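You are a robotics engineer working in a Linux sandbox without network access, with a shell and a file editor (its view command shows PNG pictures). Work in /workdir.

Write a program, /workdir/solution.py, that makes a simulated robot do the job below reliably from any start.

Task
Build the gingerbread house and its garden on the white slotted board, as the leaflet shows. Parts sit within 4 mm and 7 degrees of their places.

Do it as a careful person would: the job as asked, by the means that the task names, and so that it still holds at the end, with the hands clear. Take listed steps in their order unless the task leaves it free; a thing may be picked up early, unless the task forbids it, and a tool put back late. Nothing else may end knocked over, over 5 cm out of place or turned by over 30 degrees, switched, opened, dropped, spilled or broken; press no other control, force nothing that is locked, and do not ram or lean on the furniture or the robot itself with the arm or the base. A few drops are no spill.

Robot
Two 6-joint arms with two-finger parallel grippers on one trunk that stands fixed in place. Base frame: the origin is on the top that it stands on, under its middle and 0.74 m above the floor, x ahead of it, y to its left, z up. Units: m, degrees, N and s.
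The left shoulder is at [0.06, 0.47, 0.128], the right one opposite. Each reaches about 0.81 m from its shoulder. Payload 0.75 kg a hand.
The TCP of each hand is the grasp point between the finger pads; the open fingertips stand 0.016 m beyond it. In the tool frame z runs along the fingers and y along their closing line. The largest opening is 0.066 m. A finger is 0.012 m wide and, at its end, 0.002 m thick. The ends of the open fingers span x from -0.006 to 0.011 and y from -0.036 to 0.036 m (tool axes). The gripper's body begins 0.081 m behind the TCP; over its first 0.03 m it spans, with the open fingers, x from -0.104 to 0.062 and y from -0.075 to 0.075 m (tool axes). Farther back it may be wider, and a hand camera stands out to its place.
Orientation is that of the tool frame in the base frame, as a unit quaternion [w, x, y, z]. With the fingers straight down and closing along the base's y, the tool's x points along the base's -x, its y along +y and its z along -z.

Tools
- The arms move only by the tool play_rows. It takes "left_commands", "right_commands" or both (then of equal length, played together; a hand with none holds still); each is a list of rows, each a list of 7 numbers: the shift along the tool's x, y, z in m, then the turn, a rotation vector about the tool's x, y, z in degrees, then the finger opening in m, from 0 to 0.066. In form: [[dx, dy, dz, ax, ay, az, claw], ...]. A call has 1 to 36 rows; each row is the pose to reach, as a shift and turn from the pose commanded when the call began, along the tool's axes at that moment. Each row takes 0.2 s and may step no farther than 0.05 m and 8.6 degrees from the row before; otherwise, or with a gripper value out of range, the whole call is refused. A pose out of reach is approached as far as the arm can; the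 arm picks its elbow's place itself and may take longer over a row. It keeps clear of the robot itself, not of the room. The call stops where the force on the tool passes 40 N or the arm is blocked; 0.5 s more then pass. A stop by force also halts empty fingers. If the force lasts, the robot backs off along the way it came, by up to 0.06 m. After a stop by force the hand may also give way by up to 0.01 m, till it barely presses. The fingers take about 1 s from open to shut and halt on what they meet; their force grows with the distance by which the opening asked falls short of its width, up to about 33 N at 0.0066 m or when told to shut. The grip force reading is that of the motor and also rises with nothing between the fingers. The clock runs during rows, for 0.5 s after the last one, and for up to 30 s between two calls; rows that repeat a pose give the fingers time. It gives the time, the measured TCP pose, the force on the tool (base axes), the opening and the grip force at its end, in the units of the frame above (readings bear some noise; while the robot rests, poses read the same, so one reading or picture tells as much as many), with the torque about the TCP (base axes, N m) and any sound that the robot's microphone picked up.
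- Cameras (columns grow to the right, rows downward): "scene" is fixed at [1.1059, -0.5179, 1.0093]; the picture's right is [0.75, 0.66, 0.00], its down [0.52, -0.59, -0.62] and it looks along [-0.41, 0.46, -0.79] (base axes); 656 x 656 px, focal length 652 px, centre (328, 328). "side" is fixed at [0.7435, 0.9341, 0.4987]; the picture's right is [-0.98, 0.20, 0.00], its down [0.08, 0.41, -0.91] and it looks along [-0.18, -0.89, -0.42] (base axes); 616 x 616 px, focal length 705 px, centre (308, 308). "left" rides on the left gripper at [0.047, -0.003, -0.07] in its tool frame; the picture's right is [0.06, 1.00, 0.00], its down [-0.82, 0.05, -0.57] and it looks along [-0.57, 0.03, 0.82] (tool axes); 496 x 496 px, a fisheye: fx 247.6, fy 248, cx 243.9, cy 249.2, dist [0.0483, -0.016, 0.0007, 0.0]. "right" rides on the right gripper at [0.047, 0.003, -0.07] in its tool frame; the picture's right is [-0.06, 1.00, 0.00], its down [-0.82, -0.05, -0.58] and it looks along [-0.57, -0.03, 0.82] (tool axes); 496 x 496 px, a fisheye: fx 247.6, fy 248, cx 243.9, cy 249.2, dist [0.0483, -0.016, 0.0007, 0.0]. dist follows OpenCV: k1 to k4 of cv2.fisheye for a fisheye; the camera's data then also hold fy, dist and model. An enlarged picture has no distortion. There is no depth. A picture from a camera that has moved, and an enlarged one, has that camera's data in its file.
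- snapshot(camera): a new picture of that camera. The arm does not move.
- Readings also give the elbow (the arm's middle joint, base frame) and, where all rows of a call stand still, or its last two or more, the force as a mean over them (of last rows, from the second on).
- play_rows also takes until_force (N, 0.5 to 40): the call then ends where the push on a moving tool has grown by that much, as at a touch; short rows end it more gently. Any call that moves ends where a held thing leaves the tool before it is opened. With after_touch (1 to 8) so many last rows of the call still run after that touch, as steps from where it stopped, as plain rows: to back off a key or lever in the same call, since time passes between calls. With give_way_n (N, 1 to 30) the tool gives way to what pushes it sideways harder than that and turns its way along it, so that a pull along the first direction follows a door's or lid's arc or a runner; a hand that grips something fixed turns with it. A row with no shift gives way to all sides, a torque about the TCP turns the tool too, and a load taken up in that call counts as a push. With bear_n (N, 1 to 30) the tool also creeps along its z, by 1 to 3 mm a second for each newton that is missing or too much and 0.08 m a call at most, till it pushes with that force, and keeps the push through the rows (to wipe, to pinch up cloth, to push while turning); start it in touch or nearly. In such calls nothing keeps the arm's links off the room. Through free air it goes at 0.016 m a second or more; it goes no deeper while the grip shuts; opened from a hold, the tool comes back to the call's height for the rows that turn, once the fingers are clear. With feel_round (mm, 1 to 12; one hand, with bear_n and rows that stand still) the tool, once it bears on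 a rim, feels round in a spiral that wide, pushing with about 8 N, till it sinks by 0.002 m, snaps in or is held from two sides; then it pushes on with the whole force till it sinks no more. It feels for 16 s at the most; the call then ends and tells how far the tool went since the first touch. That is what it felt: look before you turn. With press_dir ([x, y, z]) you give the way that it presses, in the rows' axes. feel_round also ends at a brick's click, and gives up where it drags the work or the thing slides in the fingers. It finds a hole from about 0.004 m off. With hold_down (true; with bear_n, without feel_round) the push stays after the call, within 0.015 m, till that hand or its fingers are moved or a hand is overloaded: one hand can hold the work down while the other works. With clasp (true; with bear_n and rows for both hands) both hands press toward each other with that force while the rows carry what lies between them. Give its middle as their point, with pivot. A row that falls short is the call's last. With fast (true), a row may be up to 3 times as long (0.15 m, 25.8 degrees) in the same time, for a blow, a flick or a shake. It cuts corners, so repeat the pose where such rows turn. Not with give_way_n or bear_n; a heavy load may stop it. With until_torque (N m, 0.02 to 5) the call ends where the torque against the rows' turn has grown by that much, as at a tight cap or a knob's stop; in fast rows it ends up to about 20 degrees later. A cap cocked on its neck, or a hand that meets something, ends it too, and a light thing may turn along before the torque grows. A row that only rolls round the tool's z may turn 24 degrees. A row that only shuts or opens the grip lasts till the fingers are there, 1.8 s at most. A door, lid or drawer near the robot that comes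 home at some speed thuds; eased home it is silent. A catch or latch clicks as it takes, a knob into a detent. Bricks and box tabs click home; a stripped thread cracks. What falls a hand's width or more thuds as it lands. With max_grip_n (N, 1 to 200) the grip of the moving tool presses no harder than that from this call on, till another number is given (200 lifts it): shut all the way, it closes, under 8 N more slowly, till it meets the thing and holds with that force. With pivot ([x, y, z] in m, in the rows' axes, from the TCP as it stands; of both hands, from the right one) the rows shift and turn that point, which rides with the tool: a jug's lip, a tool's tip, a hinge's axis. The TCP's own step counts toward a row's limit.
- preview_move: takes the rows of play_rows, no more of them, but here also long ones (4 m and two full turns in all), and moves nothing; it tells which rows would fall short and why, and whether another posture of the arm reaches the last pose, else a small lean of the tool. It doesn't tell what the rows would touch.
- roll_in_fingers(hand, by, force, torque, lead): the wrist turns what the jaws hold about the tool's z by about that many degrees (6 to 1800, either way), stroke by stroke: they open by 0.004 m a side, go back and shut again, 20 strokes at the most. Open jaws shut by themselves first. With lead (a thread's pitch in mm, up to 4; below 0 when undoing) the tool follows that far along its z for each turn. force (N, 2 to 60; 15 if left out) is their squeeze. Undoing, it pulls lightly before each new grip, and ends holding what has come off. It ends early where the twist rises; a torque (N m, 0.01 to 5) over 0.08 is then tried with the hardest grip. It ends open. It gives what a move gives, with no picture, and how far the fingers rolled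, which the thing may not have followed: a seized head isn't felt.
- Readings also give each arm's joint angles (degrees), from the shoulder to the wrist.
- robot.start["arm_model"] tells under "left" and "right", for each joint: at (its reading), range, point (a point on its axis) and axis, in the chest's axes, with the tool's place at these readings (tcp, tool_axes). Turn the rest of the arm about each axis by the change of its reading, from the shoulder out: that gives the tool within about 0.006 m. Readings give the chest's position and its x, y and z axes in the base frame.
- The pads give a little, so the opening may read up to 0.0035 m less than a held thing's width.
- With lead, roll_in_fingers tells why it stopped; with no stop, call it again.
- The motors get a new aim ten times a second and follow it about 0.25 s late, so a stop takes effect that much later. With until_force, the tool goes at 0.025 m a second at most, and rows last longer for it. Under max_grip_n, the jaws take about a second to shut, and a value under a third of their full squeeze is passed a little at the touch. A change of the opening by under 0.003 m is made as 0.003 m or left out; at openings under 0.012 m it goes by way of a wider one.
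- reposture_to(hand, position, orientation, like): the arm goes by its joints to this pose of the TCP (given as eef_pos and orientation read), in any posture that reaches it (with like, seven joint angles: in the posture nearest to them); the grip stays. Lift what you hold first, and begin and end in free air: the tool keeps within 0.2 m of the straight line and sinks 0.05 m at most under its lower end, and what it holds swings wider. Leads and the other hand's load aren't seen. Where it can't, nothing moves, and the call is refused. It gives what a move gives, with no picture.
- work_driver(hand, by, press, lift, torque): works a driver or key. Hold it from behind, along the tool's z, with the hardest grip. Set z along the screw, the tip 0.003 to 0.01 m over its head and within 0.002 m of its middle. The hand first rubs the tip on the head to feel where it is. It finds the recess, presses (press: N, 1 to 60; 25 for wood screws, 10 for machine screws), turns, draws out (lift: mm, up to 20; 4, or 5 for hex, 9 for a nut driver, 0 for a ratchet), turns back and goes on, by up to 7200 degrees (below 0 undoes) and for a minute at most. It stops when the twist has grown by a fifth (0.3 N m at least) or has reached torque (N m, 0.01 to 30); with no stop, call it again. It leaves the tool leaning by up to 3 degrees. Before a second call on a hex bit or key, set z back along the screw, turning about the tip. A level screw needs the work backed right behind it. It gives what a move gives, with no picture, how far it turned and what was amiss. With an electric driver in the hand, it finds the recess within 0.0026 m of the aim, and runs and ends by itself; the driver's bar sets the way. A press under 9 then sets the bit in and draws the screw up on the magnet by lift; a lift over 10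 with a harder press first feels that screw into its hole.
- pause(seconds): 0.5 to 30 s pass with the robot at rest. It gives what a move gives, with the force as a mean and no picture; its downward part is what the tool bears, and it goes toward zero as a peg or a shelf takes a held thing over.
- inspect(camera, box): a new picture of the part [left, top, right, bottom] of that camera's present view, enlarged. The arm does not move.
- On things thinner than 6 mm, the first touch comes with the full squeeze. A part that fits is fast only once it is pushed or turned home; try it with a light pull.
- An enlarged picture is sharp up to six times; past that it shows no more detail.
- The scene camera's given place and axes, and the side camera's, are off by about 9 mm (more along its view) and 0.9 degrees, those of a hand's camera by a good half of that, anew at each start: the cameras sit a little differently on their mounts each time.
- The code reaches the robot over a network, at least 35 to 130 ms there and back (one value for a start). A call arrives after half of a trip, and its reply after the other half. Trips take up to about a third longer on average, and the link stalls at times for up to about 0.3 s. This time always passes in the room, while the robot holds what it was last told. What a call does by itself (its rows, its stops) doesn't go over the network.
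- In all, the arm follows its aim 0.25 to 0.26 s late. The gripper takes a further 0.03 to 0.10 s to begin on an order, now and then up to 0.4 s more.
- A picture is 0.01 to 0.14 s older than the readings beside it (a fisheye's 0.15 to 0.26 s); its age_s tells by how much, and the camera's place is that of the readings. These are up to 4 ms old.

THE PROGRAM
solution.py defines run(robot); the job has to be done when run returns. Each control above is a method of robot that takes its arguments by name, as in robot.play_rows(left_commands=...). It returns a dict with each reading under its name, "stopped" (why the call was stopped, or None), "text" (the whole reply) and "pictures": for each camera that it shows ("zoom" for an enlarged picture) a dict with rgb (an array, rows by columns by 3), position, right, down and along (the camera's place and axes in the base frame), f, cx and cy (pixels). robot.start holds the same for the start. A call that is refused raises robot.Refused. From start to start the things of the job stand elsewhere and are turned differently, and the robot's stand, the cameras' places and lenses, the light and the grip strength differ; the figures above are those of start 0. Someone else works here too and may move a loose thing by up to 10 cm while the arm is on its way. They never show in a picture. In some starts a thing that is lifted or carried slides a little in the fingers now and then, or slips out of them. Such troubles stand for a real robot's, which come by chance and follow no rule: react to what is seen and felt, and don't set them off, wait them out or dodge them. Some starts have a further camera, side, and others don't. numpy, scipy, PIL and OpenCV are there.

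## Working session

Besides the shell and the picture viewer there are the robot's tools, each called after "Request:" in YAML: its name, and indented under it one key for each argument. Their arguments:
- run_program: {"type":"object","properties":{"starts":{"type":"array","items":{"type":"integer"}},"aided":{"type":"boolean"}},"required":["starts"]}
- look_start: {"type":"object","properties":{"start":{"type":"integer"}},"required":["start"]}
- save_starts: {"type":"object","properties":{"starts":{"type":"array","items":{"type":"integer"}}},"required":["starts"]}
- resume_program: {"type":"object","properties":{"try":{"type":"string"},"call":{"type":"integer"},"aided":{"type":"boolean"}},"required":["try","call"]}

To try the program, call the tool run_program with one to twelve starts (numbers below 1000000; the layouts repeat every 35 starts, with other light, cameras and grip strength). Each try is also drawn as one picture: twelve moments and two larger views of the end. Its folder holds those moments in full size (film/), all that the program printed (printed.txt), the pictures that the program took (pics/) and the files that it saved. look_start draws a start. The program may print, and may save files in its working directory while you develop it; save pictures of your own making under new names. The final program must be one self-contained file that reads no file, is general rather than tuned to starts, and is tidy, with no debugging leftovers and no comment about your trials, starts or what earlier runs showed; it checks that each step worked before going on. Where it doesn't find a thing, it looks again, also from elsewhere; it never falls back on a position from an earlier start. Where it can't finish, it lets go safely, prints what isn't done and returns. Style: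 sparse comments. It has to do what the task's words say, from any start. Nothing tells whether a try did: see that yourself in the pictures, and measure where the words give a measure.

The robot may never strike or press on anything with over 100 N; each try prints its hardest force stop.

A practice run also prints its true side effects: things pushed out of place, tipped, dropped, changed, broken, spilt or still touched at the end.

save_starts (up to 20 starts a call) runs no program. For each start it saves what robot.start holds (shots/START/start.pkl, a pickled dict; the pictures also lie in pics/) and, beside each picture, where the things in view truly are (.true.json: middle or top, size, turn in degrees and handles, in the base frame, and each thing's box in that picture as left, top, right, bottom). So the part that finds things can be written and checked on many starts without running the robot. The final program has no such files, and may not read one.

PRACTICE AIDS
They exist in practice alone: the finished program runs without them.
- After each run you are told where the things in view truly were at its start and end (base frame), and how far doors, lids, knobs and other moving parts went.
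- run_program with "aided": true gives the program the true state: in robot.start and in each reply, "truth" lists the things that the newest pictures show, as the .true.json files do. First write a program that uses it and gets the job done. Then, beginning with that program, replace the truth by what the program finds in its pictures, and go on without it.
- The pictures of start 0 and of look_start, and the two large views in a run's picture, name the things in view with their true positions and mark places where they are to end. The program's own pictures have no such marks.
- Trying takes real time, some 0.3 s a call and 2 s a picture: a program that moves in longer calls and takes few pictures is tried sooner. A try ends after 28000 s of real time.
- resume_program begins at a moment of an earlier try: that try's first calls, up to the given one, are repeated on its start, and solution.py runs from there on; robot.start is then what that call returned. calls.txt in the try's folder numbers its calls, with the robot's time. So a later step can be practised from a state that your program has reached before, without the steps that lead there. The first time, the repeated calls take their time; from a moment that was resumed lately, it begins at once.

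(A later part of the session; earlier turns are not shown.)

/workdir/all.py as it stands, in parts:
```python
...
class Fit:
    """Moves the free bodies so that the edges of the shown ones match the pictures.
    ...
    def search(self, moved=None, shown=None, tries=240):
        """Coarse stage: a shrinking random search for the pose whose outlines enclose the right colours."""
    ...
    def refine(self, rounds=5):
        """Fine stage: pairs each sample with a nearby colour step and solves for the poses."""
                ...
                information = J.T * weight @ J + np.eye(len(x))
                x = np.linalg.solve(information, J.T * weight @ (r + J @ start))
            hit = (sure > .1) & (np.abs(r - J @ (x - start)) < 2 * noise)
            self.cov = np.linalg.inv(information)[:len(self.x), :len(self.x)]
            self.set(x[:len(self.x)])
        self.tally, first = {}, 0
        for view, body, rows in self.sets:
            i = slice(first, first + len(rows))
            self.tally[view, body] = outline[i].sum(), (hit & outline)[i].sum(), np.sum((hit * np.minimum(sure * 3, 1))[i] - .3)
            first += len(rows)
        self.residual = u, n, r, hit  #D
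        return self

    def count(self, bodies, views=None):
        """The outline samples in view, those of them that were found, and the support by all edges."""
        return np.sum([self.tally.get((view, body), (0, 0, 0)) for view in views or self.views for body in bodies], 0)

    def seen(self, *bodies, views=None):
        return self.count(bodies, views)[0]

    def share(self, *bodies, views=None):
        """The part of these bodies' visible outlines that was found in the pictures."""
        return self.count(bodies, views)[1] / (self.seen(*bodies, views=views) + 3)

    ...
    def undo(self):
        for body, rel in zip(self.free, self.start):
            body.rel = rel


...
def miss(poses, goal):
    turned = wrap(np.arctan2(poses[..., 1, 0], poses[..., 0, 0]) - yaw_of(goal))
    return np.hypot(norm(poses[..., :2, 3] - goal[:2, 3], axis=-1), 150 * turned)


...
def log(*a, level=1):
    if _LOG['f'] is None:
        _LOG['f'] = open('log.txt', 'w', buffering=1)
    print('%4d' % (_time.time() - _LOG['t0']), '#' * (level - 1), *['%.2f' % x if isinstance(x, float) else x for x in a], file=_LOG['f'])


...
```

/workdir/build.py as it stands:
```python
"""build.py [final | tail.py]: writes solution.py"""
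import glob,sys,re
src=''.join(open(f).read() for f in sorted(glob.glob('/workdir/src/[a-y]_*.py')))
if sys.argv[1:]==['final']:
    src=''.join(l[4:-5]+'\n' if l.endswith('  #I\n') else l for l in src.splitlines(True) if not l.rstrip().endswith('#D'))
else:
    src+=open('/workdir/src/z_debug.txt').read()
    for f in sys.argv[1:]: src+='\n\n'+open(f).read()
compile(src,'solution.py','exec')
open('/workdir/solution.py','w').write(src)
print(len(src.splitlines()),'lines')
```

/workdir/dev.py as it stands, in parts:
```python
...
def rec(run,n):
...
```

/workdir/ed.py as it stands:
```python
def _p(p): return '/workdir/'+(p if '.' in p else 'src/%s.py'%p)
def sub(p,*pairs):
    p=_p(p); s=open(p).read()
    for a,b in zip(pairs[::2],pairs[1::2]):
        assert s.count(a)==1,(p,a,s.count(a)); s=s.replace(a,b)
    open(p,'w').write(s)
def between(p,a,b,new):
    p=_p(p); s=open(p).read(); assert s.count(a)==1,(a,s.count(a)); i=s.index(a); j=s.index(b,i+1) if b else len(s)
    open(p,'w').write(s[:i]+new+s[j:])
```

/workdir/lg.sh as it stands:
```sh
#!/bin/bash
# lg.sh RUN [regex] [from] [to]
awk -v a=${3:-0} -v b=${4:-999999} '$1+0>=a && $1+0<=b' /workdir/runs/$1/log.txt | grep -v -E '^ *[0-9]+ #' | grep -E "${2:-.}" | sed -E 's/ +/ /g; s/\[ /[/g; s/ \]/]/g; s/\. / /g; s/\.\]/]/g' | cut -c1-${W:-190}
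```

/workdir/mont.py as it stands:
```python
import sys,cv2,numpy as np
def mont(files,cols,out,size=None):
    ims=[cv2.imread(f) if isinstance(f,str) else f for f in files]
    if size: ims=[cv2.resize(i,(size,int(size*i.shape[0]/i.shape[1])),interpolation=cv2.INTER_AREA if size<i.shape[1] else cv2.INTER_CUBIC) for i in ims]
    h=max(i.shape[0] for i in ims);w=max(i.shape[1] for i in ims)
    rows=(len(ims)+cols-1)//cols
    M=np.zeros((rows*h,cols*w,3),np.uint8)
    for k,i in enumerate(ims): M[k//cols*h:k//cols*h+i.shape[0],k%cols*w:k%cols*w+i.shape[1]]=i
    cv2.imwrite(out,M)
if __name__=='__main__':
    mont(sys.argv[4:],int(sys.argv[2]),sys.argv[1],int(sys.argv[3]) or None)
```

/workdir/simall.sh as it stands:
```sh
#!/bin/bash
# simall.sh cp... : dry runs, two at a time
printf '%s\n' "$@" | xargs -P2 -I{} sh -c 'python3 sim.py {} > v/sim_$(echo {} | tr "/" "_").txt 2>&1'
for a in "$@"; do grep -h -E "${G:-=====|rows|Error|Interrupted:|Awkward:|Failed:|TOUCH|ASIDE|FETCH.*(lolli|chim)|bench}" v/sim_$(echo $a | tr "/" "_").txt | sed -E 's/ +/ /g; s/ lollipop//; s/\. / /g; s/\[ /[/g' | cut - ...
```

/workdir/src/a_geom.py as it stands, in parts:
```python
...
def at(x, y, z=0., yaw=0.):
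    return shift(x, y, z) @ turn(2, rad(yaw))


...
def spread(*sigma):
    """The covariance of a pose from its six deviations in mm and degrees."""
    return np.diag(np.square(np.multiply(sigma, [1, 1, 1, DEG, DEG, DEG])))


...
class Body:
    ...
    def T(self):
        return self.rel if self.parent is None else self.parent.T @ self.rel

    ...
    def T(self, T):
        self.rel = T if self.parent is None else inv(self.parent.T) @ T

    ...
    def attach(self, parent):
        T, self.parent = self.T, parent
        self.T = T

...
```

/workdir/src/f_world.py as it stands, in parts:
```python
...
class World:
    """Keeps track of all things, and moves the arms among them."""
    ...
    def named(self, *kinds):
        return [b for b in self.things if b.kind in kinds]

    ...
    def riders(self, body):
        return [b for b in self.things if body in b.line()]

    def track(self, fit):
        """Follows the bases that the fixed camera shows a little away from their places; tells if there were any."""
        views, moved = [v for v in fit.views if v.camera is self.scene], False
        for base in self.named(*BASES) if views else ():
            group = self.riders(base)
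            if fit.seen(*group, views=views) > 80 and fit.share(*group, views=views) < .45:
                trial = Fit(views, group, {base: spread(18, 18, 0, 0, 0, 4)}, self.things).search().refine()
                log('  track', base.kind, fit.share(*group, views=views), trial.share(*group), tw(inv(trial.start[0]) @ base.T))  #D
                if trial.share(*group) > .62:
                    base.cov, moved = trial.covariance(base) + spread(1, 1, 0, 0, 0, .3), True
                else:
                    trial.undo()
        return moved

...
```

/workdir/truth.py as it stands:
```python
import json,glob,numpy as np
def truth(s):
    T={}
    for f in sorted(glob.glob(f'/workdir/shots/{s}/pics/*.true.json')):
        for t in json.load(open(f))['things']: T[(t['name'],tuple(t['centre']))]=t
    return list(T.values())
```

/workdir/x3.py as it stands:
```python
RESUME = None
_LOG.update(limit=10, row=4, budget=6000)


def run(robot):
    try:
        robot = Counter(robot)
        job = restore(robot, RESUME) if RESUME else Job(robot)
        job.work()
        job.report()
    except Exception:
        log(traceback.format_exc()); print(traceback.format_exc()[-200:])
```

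```bash
cd /workdir && cat > p.py <<'E'
from ed import *
sub('b_vision',"return np.sum([self.tally.get((view, body), (0, 0, 0)) for view in views or self.views for body in bodies], 0)",
"return sum((self.tally.get((view, body), 0) for view in views or self.views for body in bodies), np.zeros(3))",
"self.tally[view, body] = outline[i].sum(), (hit & outline)[i].sum(), np.sum((hit * np.minimum(sure * 3, 1))[i] - .3)",
"self.tally[view, body] = np.sum(np.c_[outline, hit & outline, hit * np.minimum(sure * 3, 1) - .3][i], 0)")
E
python3 p.py; grep -h -oE 'ground 0\.[0-4][0-9].*rec [0-9]+' runs/020_start195/log.txt | sed -E 's/wider.*rec/rec/' | tr '\n' ';'; echo; grep -c -E 'ground 0\.[0-4][0-9]' runs/020*/log.txt | tr '\n' ' '; cat > t39.py <<'E'
from dev import *
import re
def world(run,n):
    V,B,A,d=rec(run,n); W=World.__new__(World)
    for b,p in zip(B,d['parents']):
        if p>=0: b.attach(B[p])
    W.things=B; return W,V
rng=np.random.default_rng(0)
for run in ('020_start195','020_start176','020_start183'):
  L=[int(m[1]) for l in open('runs/%s/log.txt'%run) for m in [re.search(r'observe hs .*(?:wall|door|fence|lollipop|tree|roof).*rec (\d+)',l)] if m]
  out=''
  for n in L[::max(1,len(L)//12)]:
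    W,V=world(run,n); v=V[1]; b=W.named('board')[0]; T=b.T; G=W.riders(b)
    f=Fit([v],G,{b:spread(.5,.5,0,0,0,.1)},W.things).refine(); s0=f.share(*G); n0=f.seen(*G); f.undo()
    if n0<80: continue
    d=rng.choice([5,12,25,40]); a=rng.random()*7
    b.T=T@at(d*np.cos(a),d*np.sin(a),0,rng.normal()*3)
    f=Fit([v],G,{b:spread(.5,.5,0,0,0,.1)},W.things).refine(); s1=f.share(*G); f.undo()
    t=Fit([v],G,{b:spread(18,18,0,0,0,4)},W.things).search().refine()
    out+=' | %d %.2f d%d %.2f>%.2f e%.0f'%(n,s0,d,s1,t.share(*G),miss(b.T,T))
  print(out)
E
python3 t39.py
```

```text
ground 0.35 rec 80;ground 0.36 rec 81;ground 0.39 rec 82;ground 0.37 rec 83;ground 0.39 rec 84;ground 0.38 rec 85;
runs/020_start175/log.txt:0 runs/020_start176/log.txt:1 runs/020_start177/log.txt:0 runs/020_start180/log.txt:0 runs/020_start181/log.txt:0 runs/020_start182/log.txt:1 runs/020_start183/log.txt:0 runs/020_start195/log.txt:6  | 39 0.98 d40 0.01>0.97 e0 | 51 0.89 d25 0.07>0.89 e0 | 55 0.88 d25 0.10>0.88 e0 | 60 0.84 d40 0.06>0.21 e50 | 82 0.41 d12 0.05>0.76 e15 | 85 0.52 d40 0.08>0.73 e15 | 93 0.74 d40 0.13>0.74 e0 | 97 0.82 d5 0.24>0.82 e0 | 108 0.60 d12 0.20>0.59 e0 | 112 0.64 d5 0.31>0.64 e0 | 117 0.59 d40 0.16>0.59 e1 | 121 0.67 d12 0.29>0.66 e0
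 | 28 0.90 d40 0.11>0.90 e0 | 38 0.97 d25 0.17>0.97 e0 | 42 0.85 d12 0.34>0.85 e0 | 64 0.74 d12 0.20>0.72 e0 | 68 0.75 d25 0.16>0.75 e0 | 83 0.75 d25 0.25>0.75 e0 | 87 0.78 d12 0.24>0.78 e0 | 91 0.78 d40 0.19>0.79 e0 | 95 0.79 d12 0.28>0.79 e0 | 99 0.76 d40 0.20>0.77 e0
 | 25 0.99 d25 0.33>0.99 e0 | 26 0.99 d5 0.18>0.99 e0 | 28 0.99 d25 0.08>0.99 e0 | 29 0.99 d12 0.07>0.99 e0 | 37 0.91 d40 0.09>0.91 e0 | 38 0.86 d25 0.11>0.86 e0
```

```bash
cd /workdir && cat > p.py <<'E'
from ed import *
sub('f_world',"""            group = self.riders(base)
            if fit.seen(*group, views=views) > 80 and fit.share(*group, views=views) < .45:
""","""            group = self.riders(base)
            share = fit.share(*group, views=views)
            if fit.seen(*group, views=views) > 80 and share < .56:
""","if trial.share(*group) > .62:","if trial.share(*group) > max(share + .15, .5):",
"fit.share(*group, views=views), trial.share","share, trial.share")
E
python3 p.py; python3 build.py x3.py; cat sim.py | head -60; (python3 t33.py 0 > v/t33_0.txt 2>&1 &  python3 t33.py 1 > v/t33_1.txt 2>&1; wait); cat v/t33_?.txt
```

```text
2480 lines
# kinematic dry run: sim.py START | checkpoint.pkl
from dev import *
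class Fake:
    class Refused(Exception): pass
    def __init__(s,n): s.start=start(n)
def perfect(job):
    rows=[0]
    class F:
        sound=True; views=[0,0]
        def share(s,*a,**k): return 1.
        def seen(s,*a,**k): return 99
    job.observe=lambda *a:F(); job.glance=job.overview=job.zoom=lambda *a:None; job.robot.n=0; job.lost=[]
    def lose(p):
        if p.parent is None:
            T=p.T; d=T[:3,2]*[1,1,0]
            if p.kind in LOLLIPOPS: p.T=shift(*apply(T,(0,0,STICK))[:2],BALL)@turn(2,np.arctan2(d[1],d[0]))@turn(1,rad(80.3))@shift(z=-STICK)
            else: p.T=shift(*T[:2,3])@turn(2,yaw_of(T))
    job.lose=lose; job.hunt=lambda *a:None; job.tell_sides=job.audit=lambda *a:None; job.inspect=job.withdraw; job.persist=lambda f,*a:f(*a)
    for arm in job.arms.values():
        def follow(path,opening=None,touching=False,force=None,arm=arm):
            if not touching:
                c=room(arm,np.array(path),job.others(arm.held),arm.width if opening is None else opening,5,arm.held)[3:]
                if len(c) and c.min()<0: print('      TOUCH %.1f'%c.min(),c.argmin(),len(c),traceback.extract_stack()[-3].name)
            rows[0]+=len(path); arm.locate(np.array(path[-1])); arm.aim=arm.q
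            if opening is not None: arm.opening=opening; arm.width=arm.width if arm.held else opening
        def grip(o,arm=arm,**k): arm.width=o if o else sys._getframe(1).f_locals.get('width',0); arm.opening=o
        arm.follow=follow; arm.grip=grip; arm.in_step=True
    return rows
import dev
_log=dev.log
def _flog(*a,level=1):
    if level==1 and str(a[0])[:2]!='  ' and a[0]!='RESULT' or a[0]=='  detour': _log(*a)
dev.log=_flog; dev.astray=lambda *a:(0,0)
for a in sys.argv[1:]:
    print('=====',a)
    if a.isdigit():
        job=Job(Fake(int(a))); B=job.things=true_world(int(a)); B.append(Body('leaflet',at(min(300,B[0].T[0,3]-160),0)))
        h,g=[job.named(k)[0] for k in RACK_SEATS]
        B+=[Body('roof',h.T@at(90,-70,14,70),h),Body('roof',h.T@at(110,80,14,10),h),Body('chimney',h.T@at(20,-40,14,30),h),Body('blue lollipop',g.T@at(-26,0,5),g),
            Body('red lollipop',g.T@at(0,170,2.7,100)@turn(1,rad(81))),Body('green lollipop',g.T@at(-130,0,2.7,10)@turn(1,rad(-81)))]
        job.home={b:b.T for b in job.named(*BASES)}
    else: job=restore(Counter(Fake(0)),a)
    rows=perfect(job)
    if os.environ.get('FAST'):
        def step(arm,steps):
            i=job.open_steps(steps)[0]; k,S=STEPS[i]; b=job.named('board')[0]
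            if i in (0,9): print('   AT', round(float(miss(b.T,job.benches[arm]))), tw(b.T)[[0,1,5]]-tw(job.benches[arm])[[0,1,5]])
            p=([p for p in job.named(k) if p not in job.built.values()]+[Body(k,S)])[0]; p.parent,p.rel=b,S; job.built[i]=p
        job.step=step
    try: job.work()
    except Exception: print(traceback.format_exc()[-700:])
    print('rows',rows,[round(float(miss(b.T,job.home[b]))) for b in job.home])
107  blu 1.34>1.23/0 red 1.22>1.34/0 gre 1.31>1.25/0 roo 1.20>1.16/0 roo 1.30>1.24/0 chi 1.15>1.26/1
109  blu 1.42>1.36/0 red 0.98>1.18/0 gre 1.25>1.14/0 roo 1.21>1.16/0 roo 1.24>1.21/0 chi 1.13>1.28/0
114  blu 1.39>1.29/0 red 1.19>1.28/0 gre 1.18>1.24/0 roo 1.18>1.15/0 roo 1.30>1.19/0 chi 0.54>0.72/-1 chi 1.02>1.15/3
122  blu 1.29>1.28/0 red 1.17>1.32/0 gre 1.29>1.31/0 roo 1.39>1.37/0 roo 1.25>1.12/0 chi 0.96>1.10/1
124  blu 1.23>1.18/0 red 1.39>1.33/0 gre 1.41>1.33/0 roo 1.36>1.32/0 roo 1.37>1.32/0 chi 1.07>1.31/1
127  blu 1.25>1.30/1 red 1.09>1.24/0 gre 1.36>1.28/0 roo 1.27>1.26/0 roo 1.18>1.15/0 chi 1.21>1.32/0
142  blu 1.33>1.26/0 red 1.23>1.30/0 gre 1.37>1.31/0 roo 1.21>1.18/0 roo 1.21>1.11/1 chi 1.15>1.35/1
144  blu 1.40>1.34/0 red 0.83>1.20/6 gre 1.38>1.28/0 roo 1.08>0.99/0 roo 1.05>1.03/0 chi 1.01>1.15/0
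149  blu 1.30>1.22/0 red 1.15>1.20/0 gre 1.16>1.18/0 roo 1.17>1.24/0 roo 1.09>1.15/0 chi 0.62>0.56/-1 chi 0.49>1.03/99 chi 0.58>0.83/99
159  blu 1.28>1.23/0 red 1.31>1.34/0 gre 1.41>1.34/0 roo 1.37>1.35/0 roo 1.34>1.30/0 chi 1.18>1.25/0
108  blu 1.22>1.05/0 red 1.16>1.20/0 gre 1.26>1.33/0 roo 1.44>1.35/0 roo 1.35>1.31/0 chi 1.13>1.25/0
110  blu 1.28>1.27/0 red 1.30>1.24/1 gre 1.23>1.16/1 roo 1.27>1.17/0 roo 1.05>0.90/1 chi 1.04>1.27/0
121  blu 1.36>1.32/0 red 1.34>1.30/0 gre 1.38>1.32/0 roo 1.24>1.21/0 roo 1.25>1.20/0 chi 0.43>0.38/-1 chi 0.79>0.93/0
123  blu 1.33>1.35/0 red 0.99>1.13/1 gre 1.40>1.29/0 roo 1.40>1.28/0 roo 1.35>1.32/0 chi 1.17>0.86/1
125  blu 1.32>1.27/0 red 1.31>1.28/0 gre 1.35>1.27/0 roo 1.28>1.25/0 roo 1.25>1.21/0 chi 1.13>1.26/1
130  blu 1.39>1.33/0 red 1.40>1.30/0 gre 1.30>1.23/0 roo 1.26>1.37/0 roo 1.39>1.30/2 chi 0.96>1.08/0
143  blu 0.09>0.17/-1 red 1.30>1.25/0 gre 1.19>1.26/0 blu 1.34>1.11/1 roo 1.28>1.21/0 roo 1.18>1.27/0 chi 1.02>1.25/1
145  blu 1.37>1.32/0 red 1.22>1.33/0 gre 1.38>1.28/0 roo 1.27>1.28/0 roo 1.04>0.96/0 chi 0.98>1.08/0
157  blu 1.26>1.29/0 red 1.36>1.32/0 gre 1.38>1.30/0 roo 1.38>1.32/0 roo 1.28>1.24/0 chi 1.03>1.23/0
160  blu 1.39>1.33/0 red 1.21>1.34/0 gre 1.29>1.28/0 roo 1.31>1.23/0 roo 1.32>1.27/0 chi 1.02>1.28/1
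```

```bash
cd /workdir && sed -i 's/; dev.astray=lambda \*a:(0,0)//' sim.py && sed -i "s/    rows=perfect(job)/    rows=perfect(job); job.sits=lambda p,S: astray(p,job.named('board')[0].T@S)[0]<9/" sim.py && time G='=====|rows|Error|Interrupted:|Awkward:|Failed:|TOUCH' ./simall.sh 10 11
```

```text
===== 10
rows [3548] [8, 4, 4]
===== 11
rows [3126] [7, 2, 4]
real	0m39.321s
user	1m14.568s
sys	0m0.269s
```

Request:
run_program:
  starts: [185,186,187,188,189,190,191,193]

```text
start 185: the program ran to its end; ended at 1315 s after 685 calls; force stops 0; side effects: none; picture: runs/021_start185/film.png
truly, at the start (base frame, m): slotted house board middle [0.5, 0.021, 0.01], turned 10.0 degrees; gingerbread wall middle [0.482, -0.355, 0.041], turned 86.0 degrees; gingerbread wall middle [0.434, -0.176, 0.041], turned 86.0 degrees; gingerbread gable middle [0.491, -0.213, 0.056], turned 86.0 degrees; gingerbread gable middle [0.424, -0.318, 0.056], turned 86.0 degrees; chocolate door biscuit middle [0.538, -0.383, 0.034], turned 86.0 degrees; gingerbread roof middle [0.653, -0.352, 0.026], turned 63.0 degrees; gingerbread roof middle [0.645, -0.17, 0.026], turned -175.0 degrees; gingerbread ridge middle [0.55, -0.206, 0.026], turned 86.0 degrees; gingerbread chimney middle [0.57, -0.302, 0.031], turned -171.0 degrees; notched tree biscuit middle [0.455, 0.267, 0.047], turned 100.0 degrees; pointed tree biscuit middle [0.436, 0.375, 0.047], turned 100.0 degrees; gingerbread man middle [0.552, 0.34, 0.038], turned 100.0 degrees; snowman biscuit middle [0.538, 0.419, 0.037], turned 100.0 degrees; gingerbread fence middle [0.619, 0.269, 0.027], turned 100.0 degrees; gingerbread fence middle [0.605, 0.349, 0.027], turned 100.0 degrees
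truly, at the end (base frame, m): slotted house board middle [0.484, 0.027, 0.01], turned 5.0 degrees; gingerbread wall middle [0.422, 0.057, 0.042], turned 96.0 degrees; gingerbread wall middle [0.5, 0.064, 0.042], turned -84.0 degrees; gingerbread gable middle [0.457, 0.105, 0.057], turned -175.0 degrees; gingerbread gable middle [0.465, 0.015, 0.057], turned -175.0 degrees; chocolate door biscuit middle [0.466, 0.003, 0.035], turned 5.0 degrees; gingerbread roof middle [0.424, 0.058, 0.102], turned 95.0 degrees; gingerbread roof middle [0.499, 0.062, 0.102], turned -85.0 degrees; gingerbread ridge middle [0.461, 0.06, 0.113], turned -85.0 degrees; gingerbread chimney middle [0.461, 0.059, 0.138], turned -84.0 degrees; notched tree biscuit middle [0.574, 0.091, 0.048], turned 5.0 degrees; pointed tree biscuit middle [0.573, 0.091, 0.062], turned 95.0 degrees; gingerbread man middle [0.539, 0.0, 0.039], turned 5.0 degrees; snowman biscuit middle [0.592, 0.015, 0.038], turned 5.0 degrees; gingerbread fence middle [0.402, -0.064, 0.028], turned 5.0 degrees; gingerbread fence middle [0.526, -0.053, 0.028], turned -175.0 degrees
The house and its garden are built.

start 186: the program ran to its end; ended at 1192 s after 621 calls; force stops 0; side effects: none; picture: runs/021_start186/film.png
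truly, at the start (base frame, m): slotted house board middle [0.531, 0.002, 0.01], turned 91.0 degrees; gingerbread wall middle [0.445, -0.403, 0.041], turned 91.0 degrees; gingerbread wall middle [0.383, -0.228, 0.041], turned 91.0 degrees; gingerbread gable middle [0.443, -0.26, 0.056], turned 91.0 degrees; gingerbread gable middle [0.384, -0.371, 0.056], turned 91.0 degrees; chocolate door biscuit middle [0.503, -0.427, 0.034], turned 91.0 degrees; gingerbread roof middle [0.612, -0.411, 0.026], turned 113.0 degrees; gingerbread roof middle [0.601, -0.237, 0.026], turned -122.0 degrees; gingerbread ridge middle [0.501, -0.25, 0.026], turned 91.0 degrees; gingerbread chimney middle [0.508, -0.379, 0.031], turned 120.0 degrees; notched tree biscuit middle [0.378, 0.266, 0.047], turned 90.0 degrees; pointed tree biscuit middle [0.377, 0.376, 0.047], turned 90.0 degrees; gingerbread man middle [0.485, 0.322, 0.038], turned 90.0 degrees; snowman biscuit middle [0.485, 0.402, 0.037], turned 90.0 degrees; gingerbread fence middle [0.54, 0.24, 0.027], turned 90.0 degrees; gingerbread fence middle [0.539, 0.322, 0.027], turned 90.0 degrees
truly, at the end (base frame, m): slotted house board middle [0.525, 0.011, 0.01], turned 87.0 degrees; gingerbread wall middle [0.487, -0.046, 0.042], turned 177.0 degrees; gingerbread wall middle [0.491, 0.031, 0.042], turned 178.0 degrees; gingerbread gable middle [0.444, -0.005, 0.057], turned 87.0 degrees; gingerbread gable middle [0.534, -0.009, 0.057], turned 87.0 degrees; chocolate door biscuit middle [0.547, -0.01, 0.035], turned -93.0 degrees; gingerbread roof middle [0.494, 0.03, 0.102], turned 178.0 degrees; gingerbread roof middle [0.484, -0.045, 0.102], turned -2.0 degrees; gingerbread ridge middle [0.488, -0.007, 0.113], turned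 178.0 degrees; gingerbread chimney middle [0.489, -0.007, 0.138], turned 179.0 degrees; notched tree biscuit middle [0.474, 0.108, 0.048], turned 87.0 degrees; pointed tree biscuit middle [0.474, 0.108, 0.062], turned -3.0 degrees; gingerbread man middle [0.56, 0.062, 0.039], turned 87.0 degrees; snowman biscuit middle [0.552, 0.116, 0.038], turned 87.0 degrees; gingerbread fence middle [0.605, -0.083, 0.028], turned 87.0 degrees; gingerbread fence middle [0.61, 0.042, 0.028], turned 87.0 degrees
The house and its garden are built.

start 187: the program ran to its end; ended at 1308 s after 706 calls; force stops 0; side effects: none; picture: runs/021_start187/film.png
truly, at the start (base frame, m): slotted house board middle [0.511, 0.044, 0.01], turned 87.0 degrees; gingerbread wall middle [0.517, -0.373, 0.041], turned 99.0 degrees; gingerbread wall middle [0.43, -0.209, 0.041], turned 99.0 degrees; gingerbread gable middle [0.494, -0.232, 0.056], turned 99.0 degrees; gingerbread gable middle [0.453, -0.351, 0.056], turned 99.0 degrees; chocolate door biscuit middle [0.579, -0.388, 0.034], turned 99.0 degrees; gingerbread roof middle [0.65, -0.396, 0.026], turned 92.0 degrees; gingerbread roof middle [0.624, -0.208, 0.026], turned 78.0 degrees; gingerbread ridge middle [0.55, -0.213, 0.026], turned 99.0 degrees; gingerbread chimney middle [0.568, -0.324, 0.031], turned 99.0 degrees; notched tree biscuit middle [0.44, 0.275, 0.047], turned 90.0 degrees; pointed tree biscuit middle [0.44, 0.385, 0.047], turned 90.0 degrees; gingerbread man middle [0.548, 0.33, 0.038], turned 90.0 degrees; snowman biscuit middle [0.548, 0.41, 0.037], turned 90.0 degrees; gingerbread fence middle [0.602, 0.248, 0.027], turned 90.0 degrees; gingerbread fence middle [0.602, 0.33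, 0.027], turned 90.0 degrees
truly, at the end (base frame, m): slotted house board middle [0.499, 0.05, 0.01], turned 83.0 degrees; gingerbread wall middle [0.457, -0.004, 0.042], turned 173.0 degrees; gingerbread wall middle [0.466, 0.073, 0.042], turned 173.0 degrees; gingerbread gable middle [0.417, 0.04, 0.057], turned 83.0 degrees; gingerbread gable middle [0.506, 0.029, 0.057], turned 83.0 degrees; chocolate door biscuit middle [0.518, 0.027, 0.035], turned 83.0 degrees; gingerbread roof middle [0.455, -0.003, 0.102], turned -7.0 degrees; gingerbread roof middle [0.466, 0.072, 0.102], turned 173.0 degrees; gingerbread ridge middle [0.461, 0.034, 0.113], turned 173.0 degrees; gingerbread chimney middle [0.461, 0.034, 0.138], turned 173.0 degrees; notched tree biscuit middle [0.456, 0.151, 0.048], turned 83.0 degrees; pointed tree biscuit middle [0.456, 0.152, 0.062], turned -7.0 degrees; gingerbread man middle [0.537, 0.097, 0.039], turned 83.0 degrees; snowman biscuit middle [0.533, 0.153, 0.038], turned 83.0 degrees; gingerbread fence middle [0.586, 0.075, 0.028], turned 83.0 degrees; gingerbread fence middle [0.594, 0.136, 0.028], turned 83.0 degrees
The house and its garden are built.

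start 188: the program ran to its end; ended at 1163 s after 617 calls; force stops 0; side effects: none; picture: runs/021_start188/film.png
truly, at the start (base frame, m): slotted house board middle [0.454, -0.016, 0.01], turned -176.0 degrees; gingerbread wall middle [0.407, -0.41, 0.041], turned 85.0 degrees; gingerbread wall middle [0.362, -0.23, 0.041], turned 85.0 degrees; gingerbread gable middle [0.419, -0.268, 0.056], turned 85.0 degrees; gingerbread gable middle [0.35, -0.372, 0.056], turned 85.0 degrees; chocolate door biscuit middle [0.462, -0.439, 0.034], turned 85.0 degrees; gingerbread roof middle [0.588, -0.421, 0.025], turned -5.0 degrees; gingerbread roof middle [0.552, -0.26, 0.026], turned 85.0 degrees; gingerbread ridge middle [0.478, -0.263, 0.026], turned 85.0 degrees; gingerbread chimney middle [0.466, -0.398, 0.031], turned -15.0 degrees; notched tree biscuit middle [0.386, 0.249, 0.047], turned 89.0 degrees; pointed tree biscuit middle [0.387, 0.359, 0.047], turned 89.0 degrees; gingerbread man middle [0.494, 0.303, 0.038], turned 89.0 degrees; snowman biscuit middle [0.495, 0.383, 0.037], turned 89.0 degrees; gingerbread fence middle [0.547, 0.22, 0.027], turned 89.0 degrees; gingerbread fence middle [0.546, 0.302, 0.027], turned 89.0 degrees
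truly, at the end (base frame, m): slotted house board middle [0.456, -0.009, 0.01], turned -177.0 degrees; gingerbread wall middle [0.517, -0.042, 0.042], turned 92.0 degrees; gingerbread wall middle [0.439, -0.045, 0.042], turned 93.0 degrees; gingerbread gable middle [0.48, -0.089, 0.057], turned -177.0 degrees; gingerbread gable middle [0.475, 0.002, 0.057], turned -177.0 degrees; chocolate door biscuit middle [0.475, 0.014, 0.035], turned 2.0 degrees; gingerbread roof middle [0.44, -0.046, 0.102], turned 93.0 degrees; gingerbread roof middle [0.515, -0.04, 0.102], turned 93.0 degrees; gingerbread ridge middle [0.477, -0.043, 0.113], turned 93.0 degrees; gingerbread chimney middle [0.477, -0.042, 0.138], turned 93.0 degrees; notched tree biscuit middle [0.364, -0.069, 0.048], turned -177.0 degrees; pointed tree biscuit middle [0.365, -0.07, 0.062], turned -87.0 degrees; gingerbread man middle [0.403, 0.019, 0.039], turned -177.0 degrees; snowman biscuit middle [0.349, 0.007, 0.038], turned 3.0 degrees; gingerbread fence middle [0.542, 0.079, 0.028], turned 3.0 degrees; gingerbread fence middle [0.417, 0.072, 0.028], turned -177.0 degrees
The house and its garden are built.

start 189: the program ran to its end; ended at 1155 s after 601 calls; force stops 0; side effects: none; picture: runs/021_start189/film.png
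truly, at the start (base frame, m): slotted house board middle [0.512, 0.039, 0.01], turned -92.0 degrees; gingerbread wall middle [0.458, -0.359, 0.041], turned 94.0 degrees; gingerbread wall middle [0.385, -0.188, 0.041], turned 94.0 degrees; gingerbread gable middle [0.447, -0.216, 0.056], turned 94.0 degrees; gingerbread gable middle [0.395, -0.33, 0.056], turned 94.0 degrees; chocolate door biscuit middle [0.517, -0.378, 0.034], turned 94.0 degrees; gingerbread roof middle [0.608, -0.407, 0.025], turned 76.0 degrees; gingerbread roof middle [0.604, -0.205, 0.026], turned 154.0 degrees; gingerbread ridge middle [0.504, -0.202, 0.026], turned 94.0 degrees; gingerbread chimney middle [0.513, -0.314, 0.031], turned 94.0 degrees; notched tree biscuit middle [0.397, 0.312, 0.047], turned 79.0 degrees; pointed tree biscuit middle [0.419, 0.42, 0.047], turned 79.0 degrees; gingerbread man middle [0.514, 0.344, 0.038], turned 79.0 degrees; snowman biscuit middle [0.53, 0.423, 0.037], turned 79.0 degrees; gingerbread fence middle [0.551, 0.253, 0.027], turned 79.0 degrees; gingerbread fence middle [0.567, 0.334, 0.027], turned 79.0 degrees
truly, at the end (base frame, m): slotted house board middle [0.516, 0.047, 0.01], turned -91.0 degrees; gingerbread wall middle [0.551, 0.027, 0.042], turned 178.0 degrees; gingerbread wall middle [0.552, 0.105, 0.042], turned 178.0 degrees; gingerbread gable middle [0.597, 0.065, 0.057], turned 89.0 degrees; gingerbread gable middle [0.506, 0.067, 0.057], turned 89.0 degrees; chocolate door biscuit middle [0.494, 0.068, 0.035], turned -91.0 degrees; gingerbread roof middle [0.553, 0.029, 0.102], turned -1.0 degrees; gingerbread roof middle [0.55, 0.104, 0.102], turned 179.0 degrees; gingerbread ridge middle [0.552, 0.066, 0.113], turned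 179.0 degrees; gingerbread chimney middle [0.551, 0.066, 0.138], turned 180.0 degrees; notched tree biscuit middle [0.569, -0.049, 0.048], turned -91.0 degrees; pointed tree biscuit middle [0.569, -0.05, 0.062], turned 180.0 degrees; gingerbread man middle [0.483, -0.005, 0.039], turned -91.0 degrees; snowman biscuit middle [0.492, -0.059, 0.038], turned -91.0 degrees; gingerbread fence middle [0.434, 0.138, 0.028], turned 89.0 degrees; gingerbread fence middle [0.432, 0.013, 0.028], turned -91.0 degrees
The house and its garden are built.

start 190: the program ran to its end; ended at 214 s after 112 calls; force stops 0; side effects: gh chimney is still touched; picture: runs/021_start190/film.png
truly, at the start (base frame, m): slotted house board middle [0.519, 0.002, 0.01], turned -168.0 degrees; gingerbread wall middle [0.485, -0.409, 0.041], turned 95.0 degrees; gingerbread wall middle [0.412, -0.239, 0.041], turned 95.0 degrees; gingerbread gable middle [0.474, -0.267, 0.056], turned 95.0 degrees; gingerbread gable middle [0.423, -0.381, 0.056], turned 95.0 degrees; chocolate door biscuit middle [0.545, -0.429, 0.034], turned 95.0 degrees; gingerbread roof middle [0.616, -0.385, 0.026], turned 95.0 degrees; gingerbread roof middle [0.621, -0.246, 0.026], turned -140.0 degrees; gingerbread ridge middle [0.531, -0.252, 0.026], turned 95.0 degrees; gingerbread chimney middle [0.35, -0.415, 0.012], turned -158.0 degrees; notched tree biscuit middle [0.44, 0.225, 0.047], turned 90.0 degrees; pointed tree biscuit middle [0.44, 0.335, 0.047], turned 90.0 degrees; gingerbread man middle [0.548, 0.28, 0.038], turned 90.0 degrees; snowman biscuit middle [0.548, 0.36, 0.037], turned 90.0 degrees; gingerbread fence middle [0.602, 0.198, 0.027], turned 90.0 degrees;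 gingerbread fence middle [0.602, 0.28, 0.027], turned 90.0 degrees
truly, at the end (base frame, m): slotted house board middle [0.519, 0.002, 0.01], turned -168.0 degrees; gingerbread wall middle [0.485, -0.409, 0.041], turned 95.0 degrees; gingerbread wall middle [0.412, -0.239, 0.041], turned 95.0 degrees; gingerbread gable middle [0.474, -0.267, 0.056], turned 95.0 degrees; gingerbread gable middle [0.423, -0.381, 0.056], turned 95.0 degrees; chocolate door biscuit middle [0.545, -0.429, 0.034], turned 95.0 degrees; gingerbread roof middle [0.616, -0.385, 0.026], turned 95.0 degrees; gingerbread roof middle [0.621, -0.246, 0.026], turned -140.0 degrees; gingerbread ridge middle [0.531, -0.252, 0.026], turned 95.0 degrees; gingerbread chimney middle [0.322, -0.652, 0.234], turned 137.0 degrees; notched tree biscuit middle [0.402, 0.354, 0.047], turned 90.0 degrees; pointed tree biscuit middle [0.403, 0.464, 0.047], turned 90.0 degrees; gingerbread man middle [0.51, 0.409, 0.038], turned 90.0 degrees; snowman biscuit middle [0.511, 0.489, 0.037], turned 90.0 degrees; gingerbread fence middle [0.563, 0.326, 0.027], turned 89.0 degrees; gingerbread fence middle [0.564, 0.408, 0.027], turned 89.0 degrees
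  File "solution.py", line 2184, in persist
    troubled(self, action, trouble)  #D
    ~~~~~~~~^^^^^^^^^^^^^^^^^^^^^^^
  File "solution.py", line 2456, in troubled
    raise Abort()
<run_path>.Abort

start 191: the program ran to its end; ended at 1307 s after 637 calls; force stops 1, the hardest at 46 N; side effects: gh tree a on the floor; picture: runs/021_start191/film.png
truly, at the start (base frame, m): slotted house board middle [0.539, 0.049, 0.01], turned 87.0 degrees; gingerbread wall middle [0.499, -0.359, 0.041], turned 92.0 degrees; gingerbread wall middle [0.434, -0.185, 0.041], turned 92.0 degrees; gingerbread gable middle [0.495, -0.216, 0.056], turned 92.0 degrees; gingerbread gable middle [0.438, -0.328, 0.056], turned 92.0 degrees; chocolate door biscuit middle [0.558, -0.381, 0.034], turned 92.0 degrees; gingerbread roof middle [0.65, -0.365, 0.026], turned 71.0 degrees; gingerbread roof middle [0.653, -0.157, 0.026], turned 3.0 degrees; gingerbread ridge middle [0.552, -0.204, 0.026], turned 92.0 degrees; gingerbread chimney middle [0.464, -0.222, 0.031], turned 91.0 degrees; notched tree biscuit middle [0.44, 0.275, 0.047], turned 90.0 degrees; pointed tree biscuit middle [0.44, 0.385, 0.047], turned 90.0 degrees; gingerbread man middle [0.548, 0.33, 0.038], turned 90.0 degrees; snowman biscuit middle [0.548, 0.41, 0.037], turned 90.0 degrees; gingerbread fence middle [0.602, 0.248, 0.027], turned 90.0 degrees; gingerbread fence middle [0.602, 0.33, 0.027], turned 90.0 degrees
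truly, at the end (base frame, m): slotted house board middle [0.463, 0.21, 0.01], turned 91.0 degrees; gingerbread wall middle [0.429, 0.151, 0.042], turned -179.0 degrees; gingerbread wall middle [0.428, 0.229, 0.042], turned -179.0 degrees; gingerbread gable middle [0.474, 0.191, 0.057], turned 91.0 degrees; gingerbread gable middle [0.383, 0.189, 0.057], turned 91.0 degrees; chocolate door biscuit middle [0.485, 0.19, 0.035], turned -89.0 degrees; gingerbread roof middle [0.429, 0.152, 0.102], turned 1.0 degrees; gingerbread roof middle [0.427, 0.227, 0.102], turned 1.0 degrees; gingerbread ridge middle [0.429, 0.19, 0.113], turned -179.0 degrees; gingerbread chimney middle [0.43, 0.19, 0.138], turned -178.0 degrees; notched tree biscuit middle [0.841, 0.932, -0.736], turned -18.0 degrees; pointed tree biscuit middle [0.387, 0.556, 0.047], turned -92.0 degrees; gingerbread man middle [0.493, 0.498, 0.038], turned 89.0 degrees; snowman biscuit middle [0.495, 0.578, 0.037], turned 88.0 degrees; gingerbread fence middle [0.545, 0.415, 0.027], turned 88.0 degrees; gingerbread fence middle [0.547, 0.497, 0.027], turned 88.0 degrees
  File "solution.py", line 2184, in persist
    troubled(self, action, trouble)  #D
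    ~~~~~~~~^^^^^^^^^^^^^^^^^^^^^^^
  File "solution.py", line 2456, in troubled
    raise Abort()
<run_path>.Abort

start 193: the program ran to its end; ended at 1248 s after 667 calls; force stops 0; side effects: none; picture: runs/021_start193/film.png
truly, at the start (base frame, m): slotted house board middle [0.488, -0.001, 0.01], turned 94.0 degrees; gingerbread wall middle [0.43, -0.403, 0.041], turned 90.0 degrees; gingerbread wall middle [0.37, -0.227, 0.041], turned 90.0 degrees; gingerbread gable middle [0.43, -0.26, 0.056], turned 90.0 degrees; gingerbread gable middle [0.37, -0.37, 0.056], turned 90.0 degrees; chocolate door biscuit middle [0.488, -0.427, 0.034], turned 90.0 degrees; gingerbread roof middle [0.573, -0.414, 0.026], turned -49.0 degrees; gingerbread roof middle [0.616, -0.221, 0.023], turned -85.0 degrees; gingerbread ridge middle [0.488, -0.25, 0.026], turned 90.0 degrees; gingerbread chimney middle [0.302, -0.422, 0.012], turned 175.0 degrees; notched tree biscuit middle [0.39, 0.225, 0.047], turned 90.0 degrees; pointed tree biscuit middle [0.39, 0.335, 0.047], turned 90.0 degrees; gingerbread man middle [0.498, 0.28, 0.038], turned 90.0 degrees; snowman biscuit middle [0.498, 0.36, 0.037], turned 90.0 degrees; gingerbread fence middle [0.552, 0.198, 0.027], turned 90.0 degrees; gingerbread fence middle [0.552, 0.28, 0.027], turned 90.0 degrees
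truly, at the end (base frame, m): slotted house board middle [0.486, 0.009, 0.01], turned 90.0 degrees; gingerbread wall middle [0.451, -0.049, 0.042], turned 180.0 degrees; gingerbread wall middle [0.451, 0.028, 0.042], turned 180.0 degrees; gingerbread gable middle [0.405, -0.011, 0.057], turned 90.0 degrees; gingerbread gable middle [0.497, -0.011, 0.057], turned 90.0 degrees; chocolate door biscuit middle [0.508, -0.011, 0.035], turned 90.0 degrees; gingerbread roof middle [0.451, 0.027, 0.102], turned 0.0 degrees; gingerbread roof middle [0.448, -0.048, 0.102], turned -180.0 degrees; gingerbread ridge middle [0.448, -0.011, 0.116], turned -180.0 degrees; gingerbread chimney middle [0.447, -0.011, 0.14], turned 180.0 degrees; notched tree biscuit middle [0.431, 0.104, 0.048], turned 90.0 degrees; pointed tree biscuit middle [0.432, 0.104, 0.062], turned 0.0 degrees; gingerbread man middle [0.518, 0.061, 0.039], turned 90.0 degrees; snowman biscuit middle [0.508, 0.115, 0.038], turned 90.0 degrees; gingerbread fence middle [0.57, 0.044, 0.028], turned 90.0 degrees; gingerbread fence middle [0.57, 0.107, 0.028], turned 90.0 degrees
The house and its garden are built.
```

```bash
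cd /workdir; for s in 185 186 187 188 189 190 191 193; do echo "== $s"; W=170 ./lg.sh 021_start$s 'TROUBLE|STOPPED|display|track|UNBUILT|rocked' | sed -E 's/<<run_path>[^>]*>//'; done
```

```text
== 185
1285 rocked [-0.1 -0.03 -10.15] [9.1, -5.1, -1.7]
1336 TROUBLE step Awkward('the man sits badly in the hand') call 410 at ['step', 'fit_in', 'destination']
== 186
 370 TROUBLE slide Interrupted('the board is not to be seen') call 62 at ['slide', 'push']
 380 track board 0.19 0.98 [-23 44.7 0 0 0 0]
== 187
1435 rocked [-3.45 -2.14 -11] [-4.8, 1.3, 4.2]
1496 rocked [-1.72 -0.82 -11.85] [-0.8, 1.2, 1.9]
== 188
1239 rocked [-0.61 0.42 -11.61] [-5.3, 5.9, -0.2]
1369 rocked [3.86 -0.96 -9.15] [-4.0, 6.8, 3.1]
== 189
1462 display 4.90 1.00 0.25
== 190
 395 TROUBLE slide Interrupted('out of reach') call 91 at ['slide', 'stow', 'fetch', 'set_aside', 'lay', 'carry', 'move', 'straight']
 416 TROUBLE slide Awkward('the chimney sits badly in the hand') call 97 at ['slide', 'stow', 'lay', 'destination']
 426 TROUBLE slide Awkward('the chimney sits badly in the hand') call 102 at ['recover', 'stow', 'lay', 'destination']
 435 TROUBLE slide Awkward('the chimney sits badly in the hand') call 107 at ['recover', 'stow', 'lay', 'destination']
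 444 TROUBLE slide Awkward('the chimney sits badly in the hand') call 112 at ['recover', 'stow', 'lay', 'destination']
== 191
 906 rocked [0.71 0.03 -9.46] [10.9, 8.0, -1.8]
1555 TROUBLE step Awkward('the pointed tree sits badly in the hand') call 444 at ['step', 'fit_in', 'destination']
1851 STOPPED t: 998.9
1851 TROUBLE step Interrupted('stopped in row 11 (left hand): the force on the tool passed its limit at 46 N (the readings are from after the stop); the commanded pose is
2112 UNBUILT notched tree 144.28 47.58
2164 TROUBLE step Missing() notched tree call 560 at ['step', 'fetch', 'pick']
2255 TROUBLE step Interrupted('no notched tree is to be found') call 599 at ['step']
2344 TROUBLE step Interrupted('no notched tree is to be found') call 637 at ['step']
== 193
 834 rocked [-0.48 0.55 -10.28] [5.8, 4.6, -1.8]
1045 track board 0.54 0.72 [1.1 2.5 0 0 0 0.1]
1179 track board 0.37 0.59 [1.2 1.5 0 0 0 0.1]
1270 track board 0.25 0.52 [13.8 18.2 0 0 0 1.4]
1278 TROUBLE slide Interrupted('the board is not to be seen') call 370 at ['slide', 'push']
1290 track board 0.46 0.45 [1.7 0.3 0 0 0 0]
1290 track board 0.46 0.46 [1 0.1 0 0 0 0]
1400 track board 0.55 0.57 [-0.5 -0.6 0 0 0 -0.5]
1432 track board 0.52 0.47 [7 2.1 0 0 0 0.7]
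1464 track board 0.55 0.54 [0.1 -0.3 0 0 0 -0.4]
1616 track board 0.54 0.52 [6.9 2.8 0 0 0 -0.6]
2128 track garden rack 0.41 0.56 [6.2 2.8 0 0 0 3.4]
```

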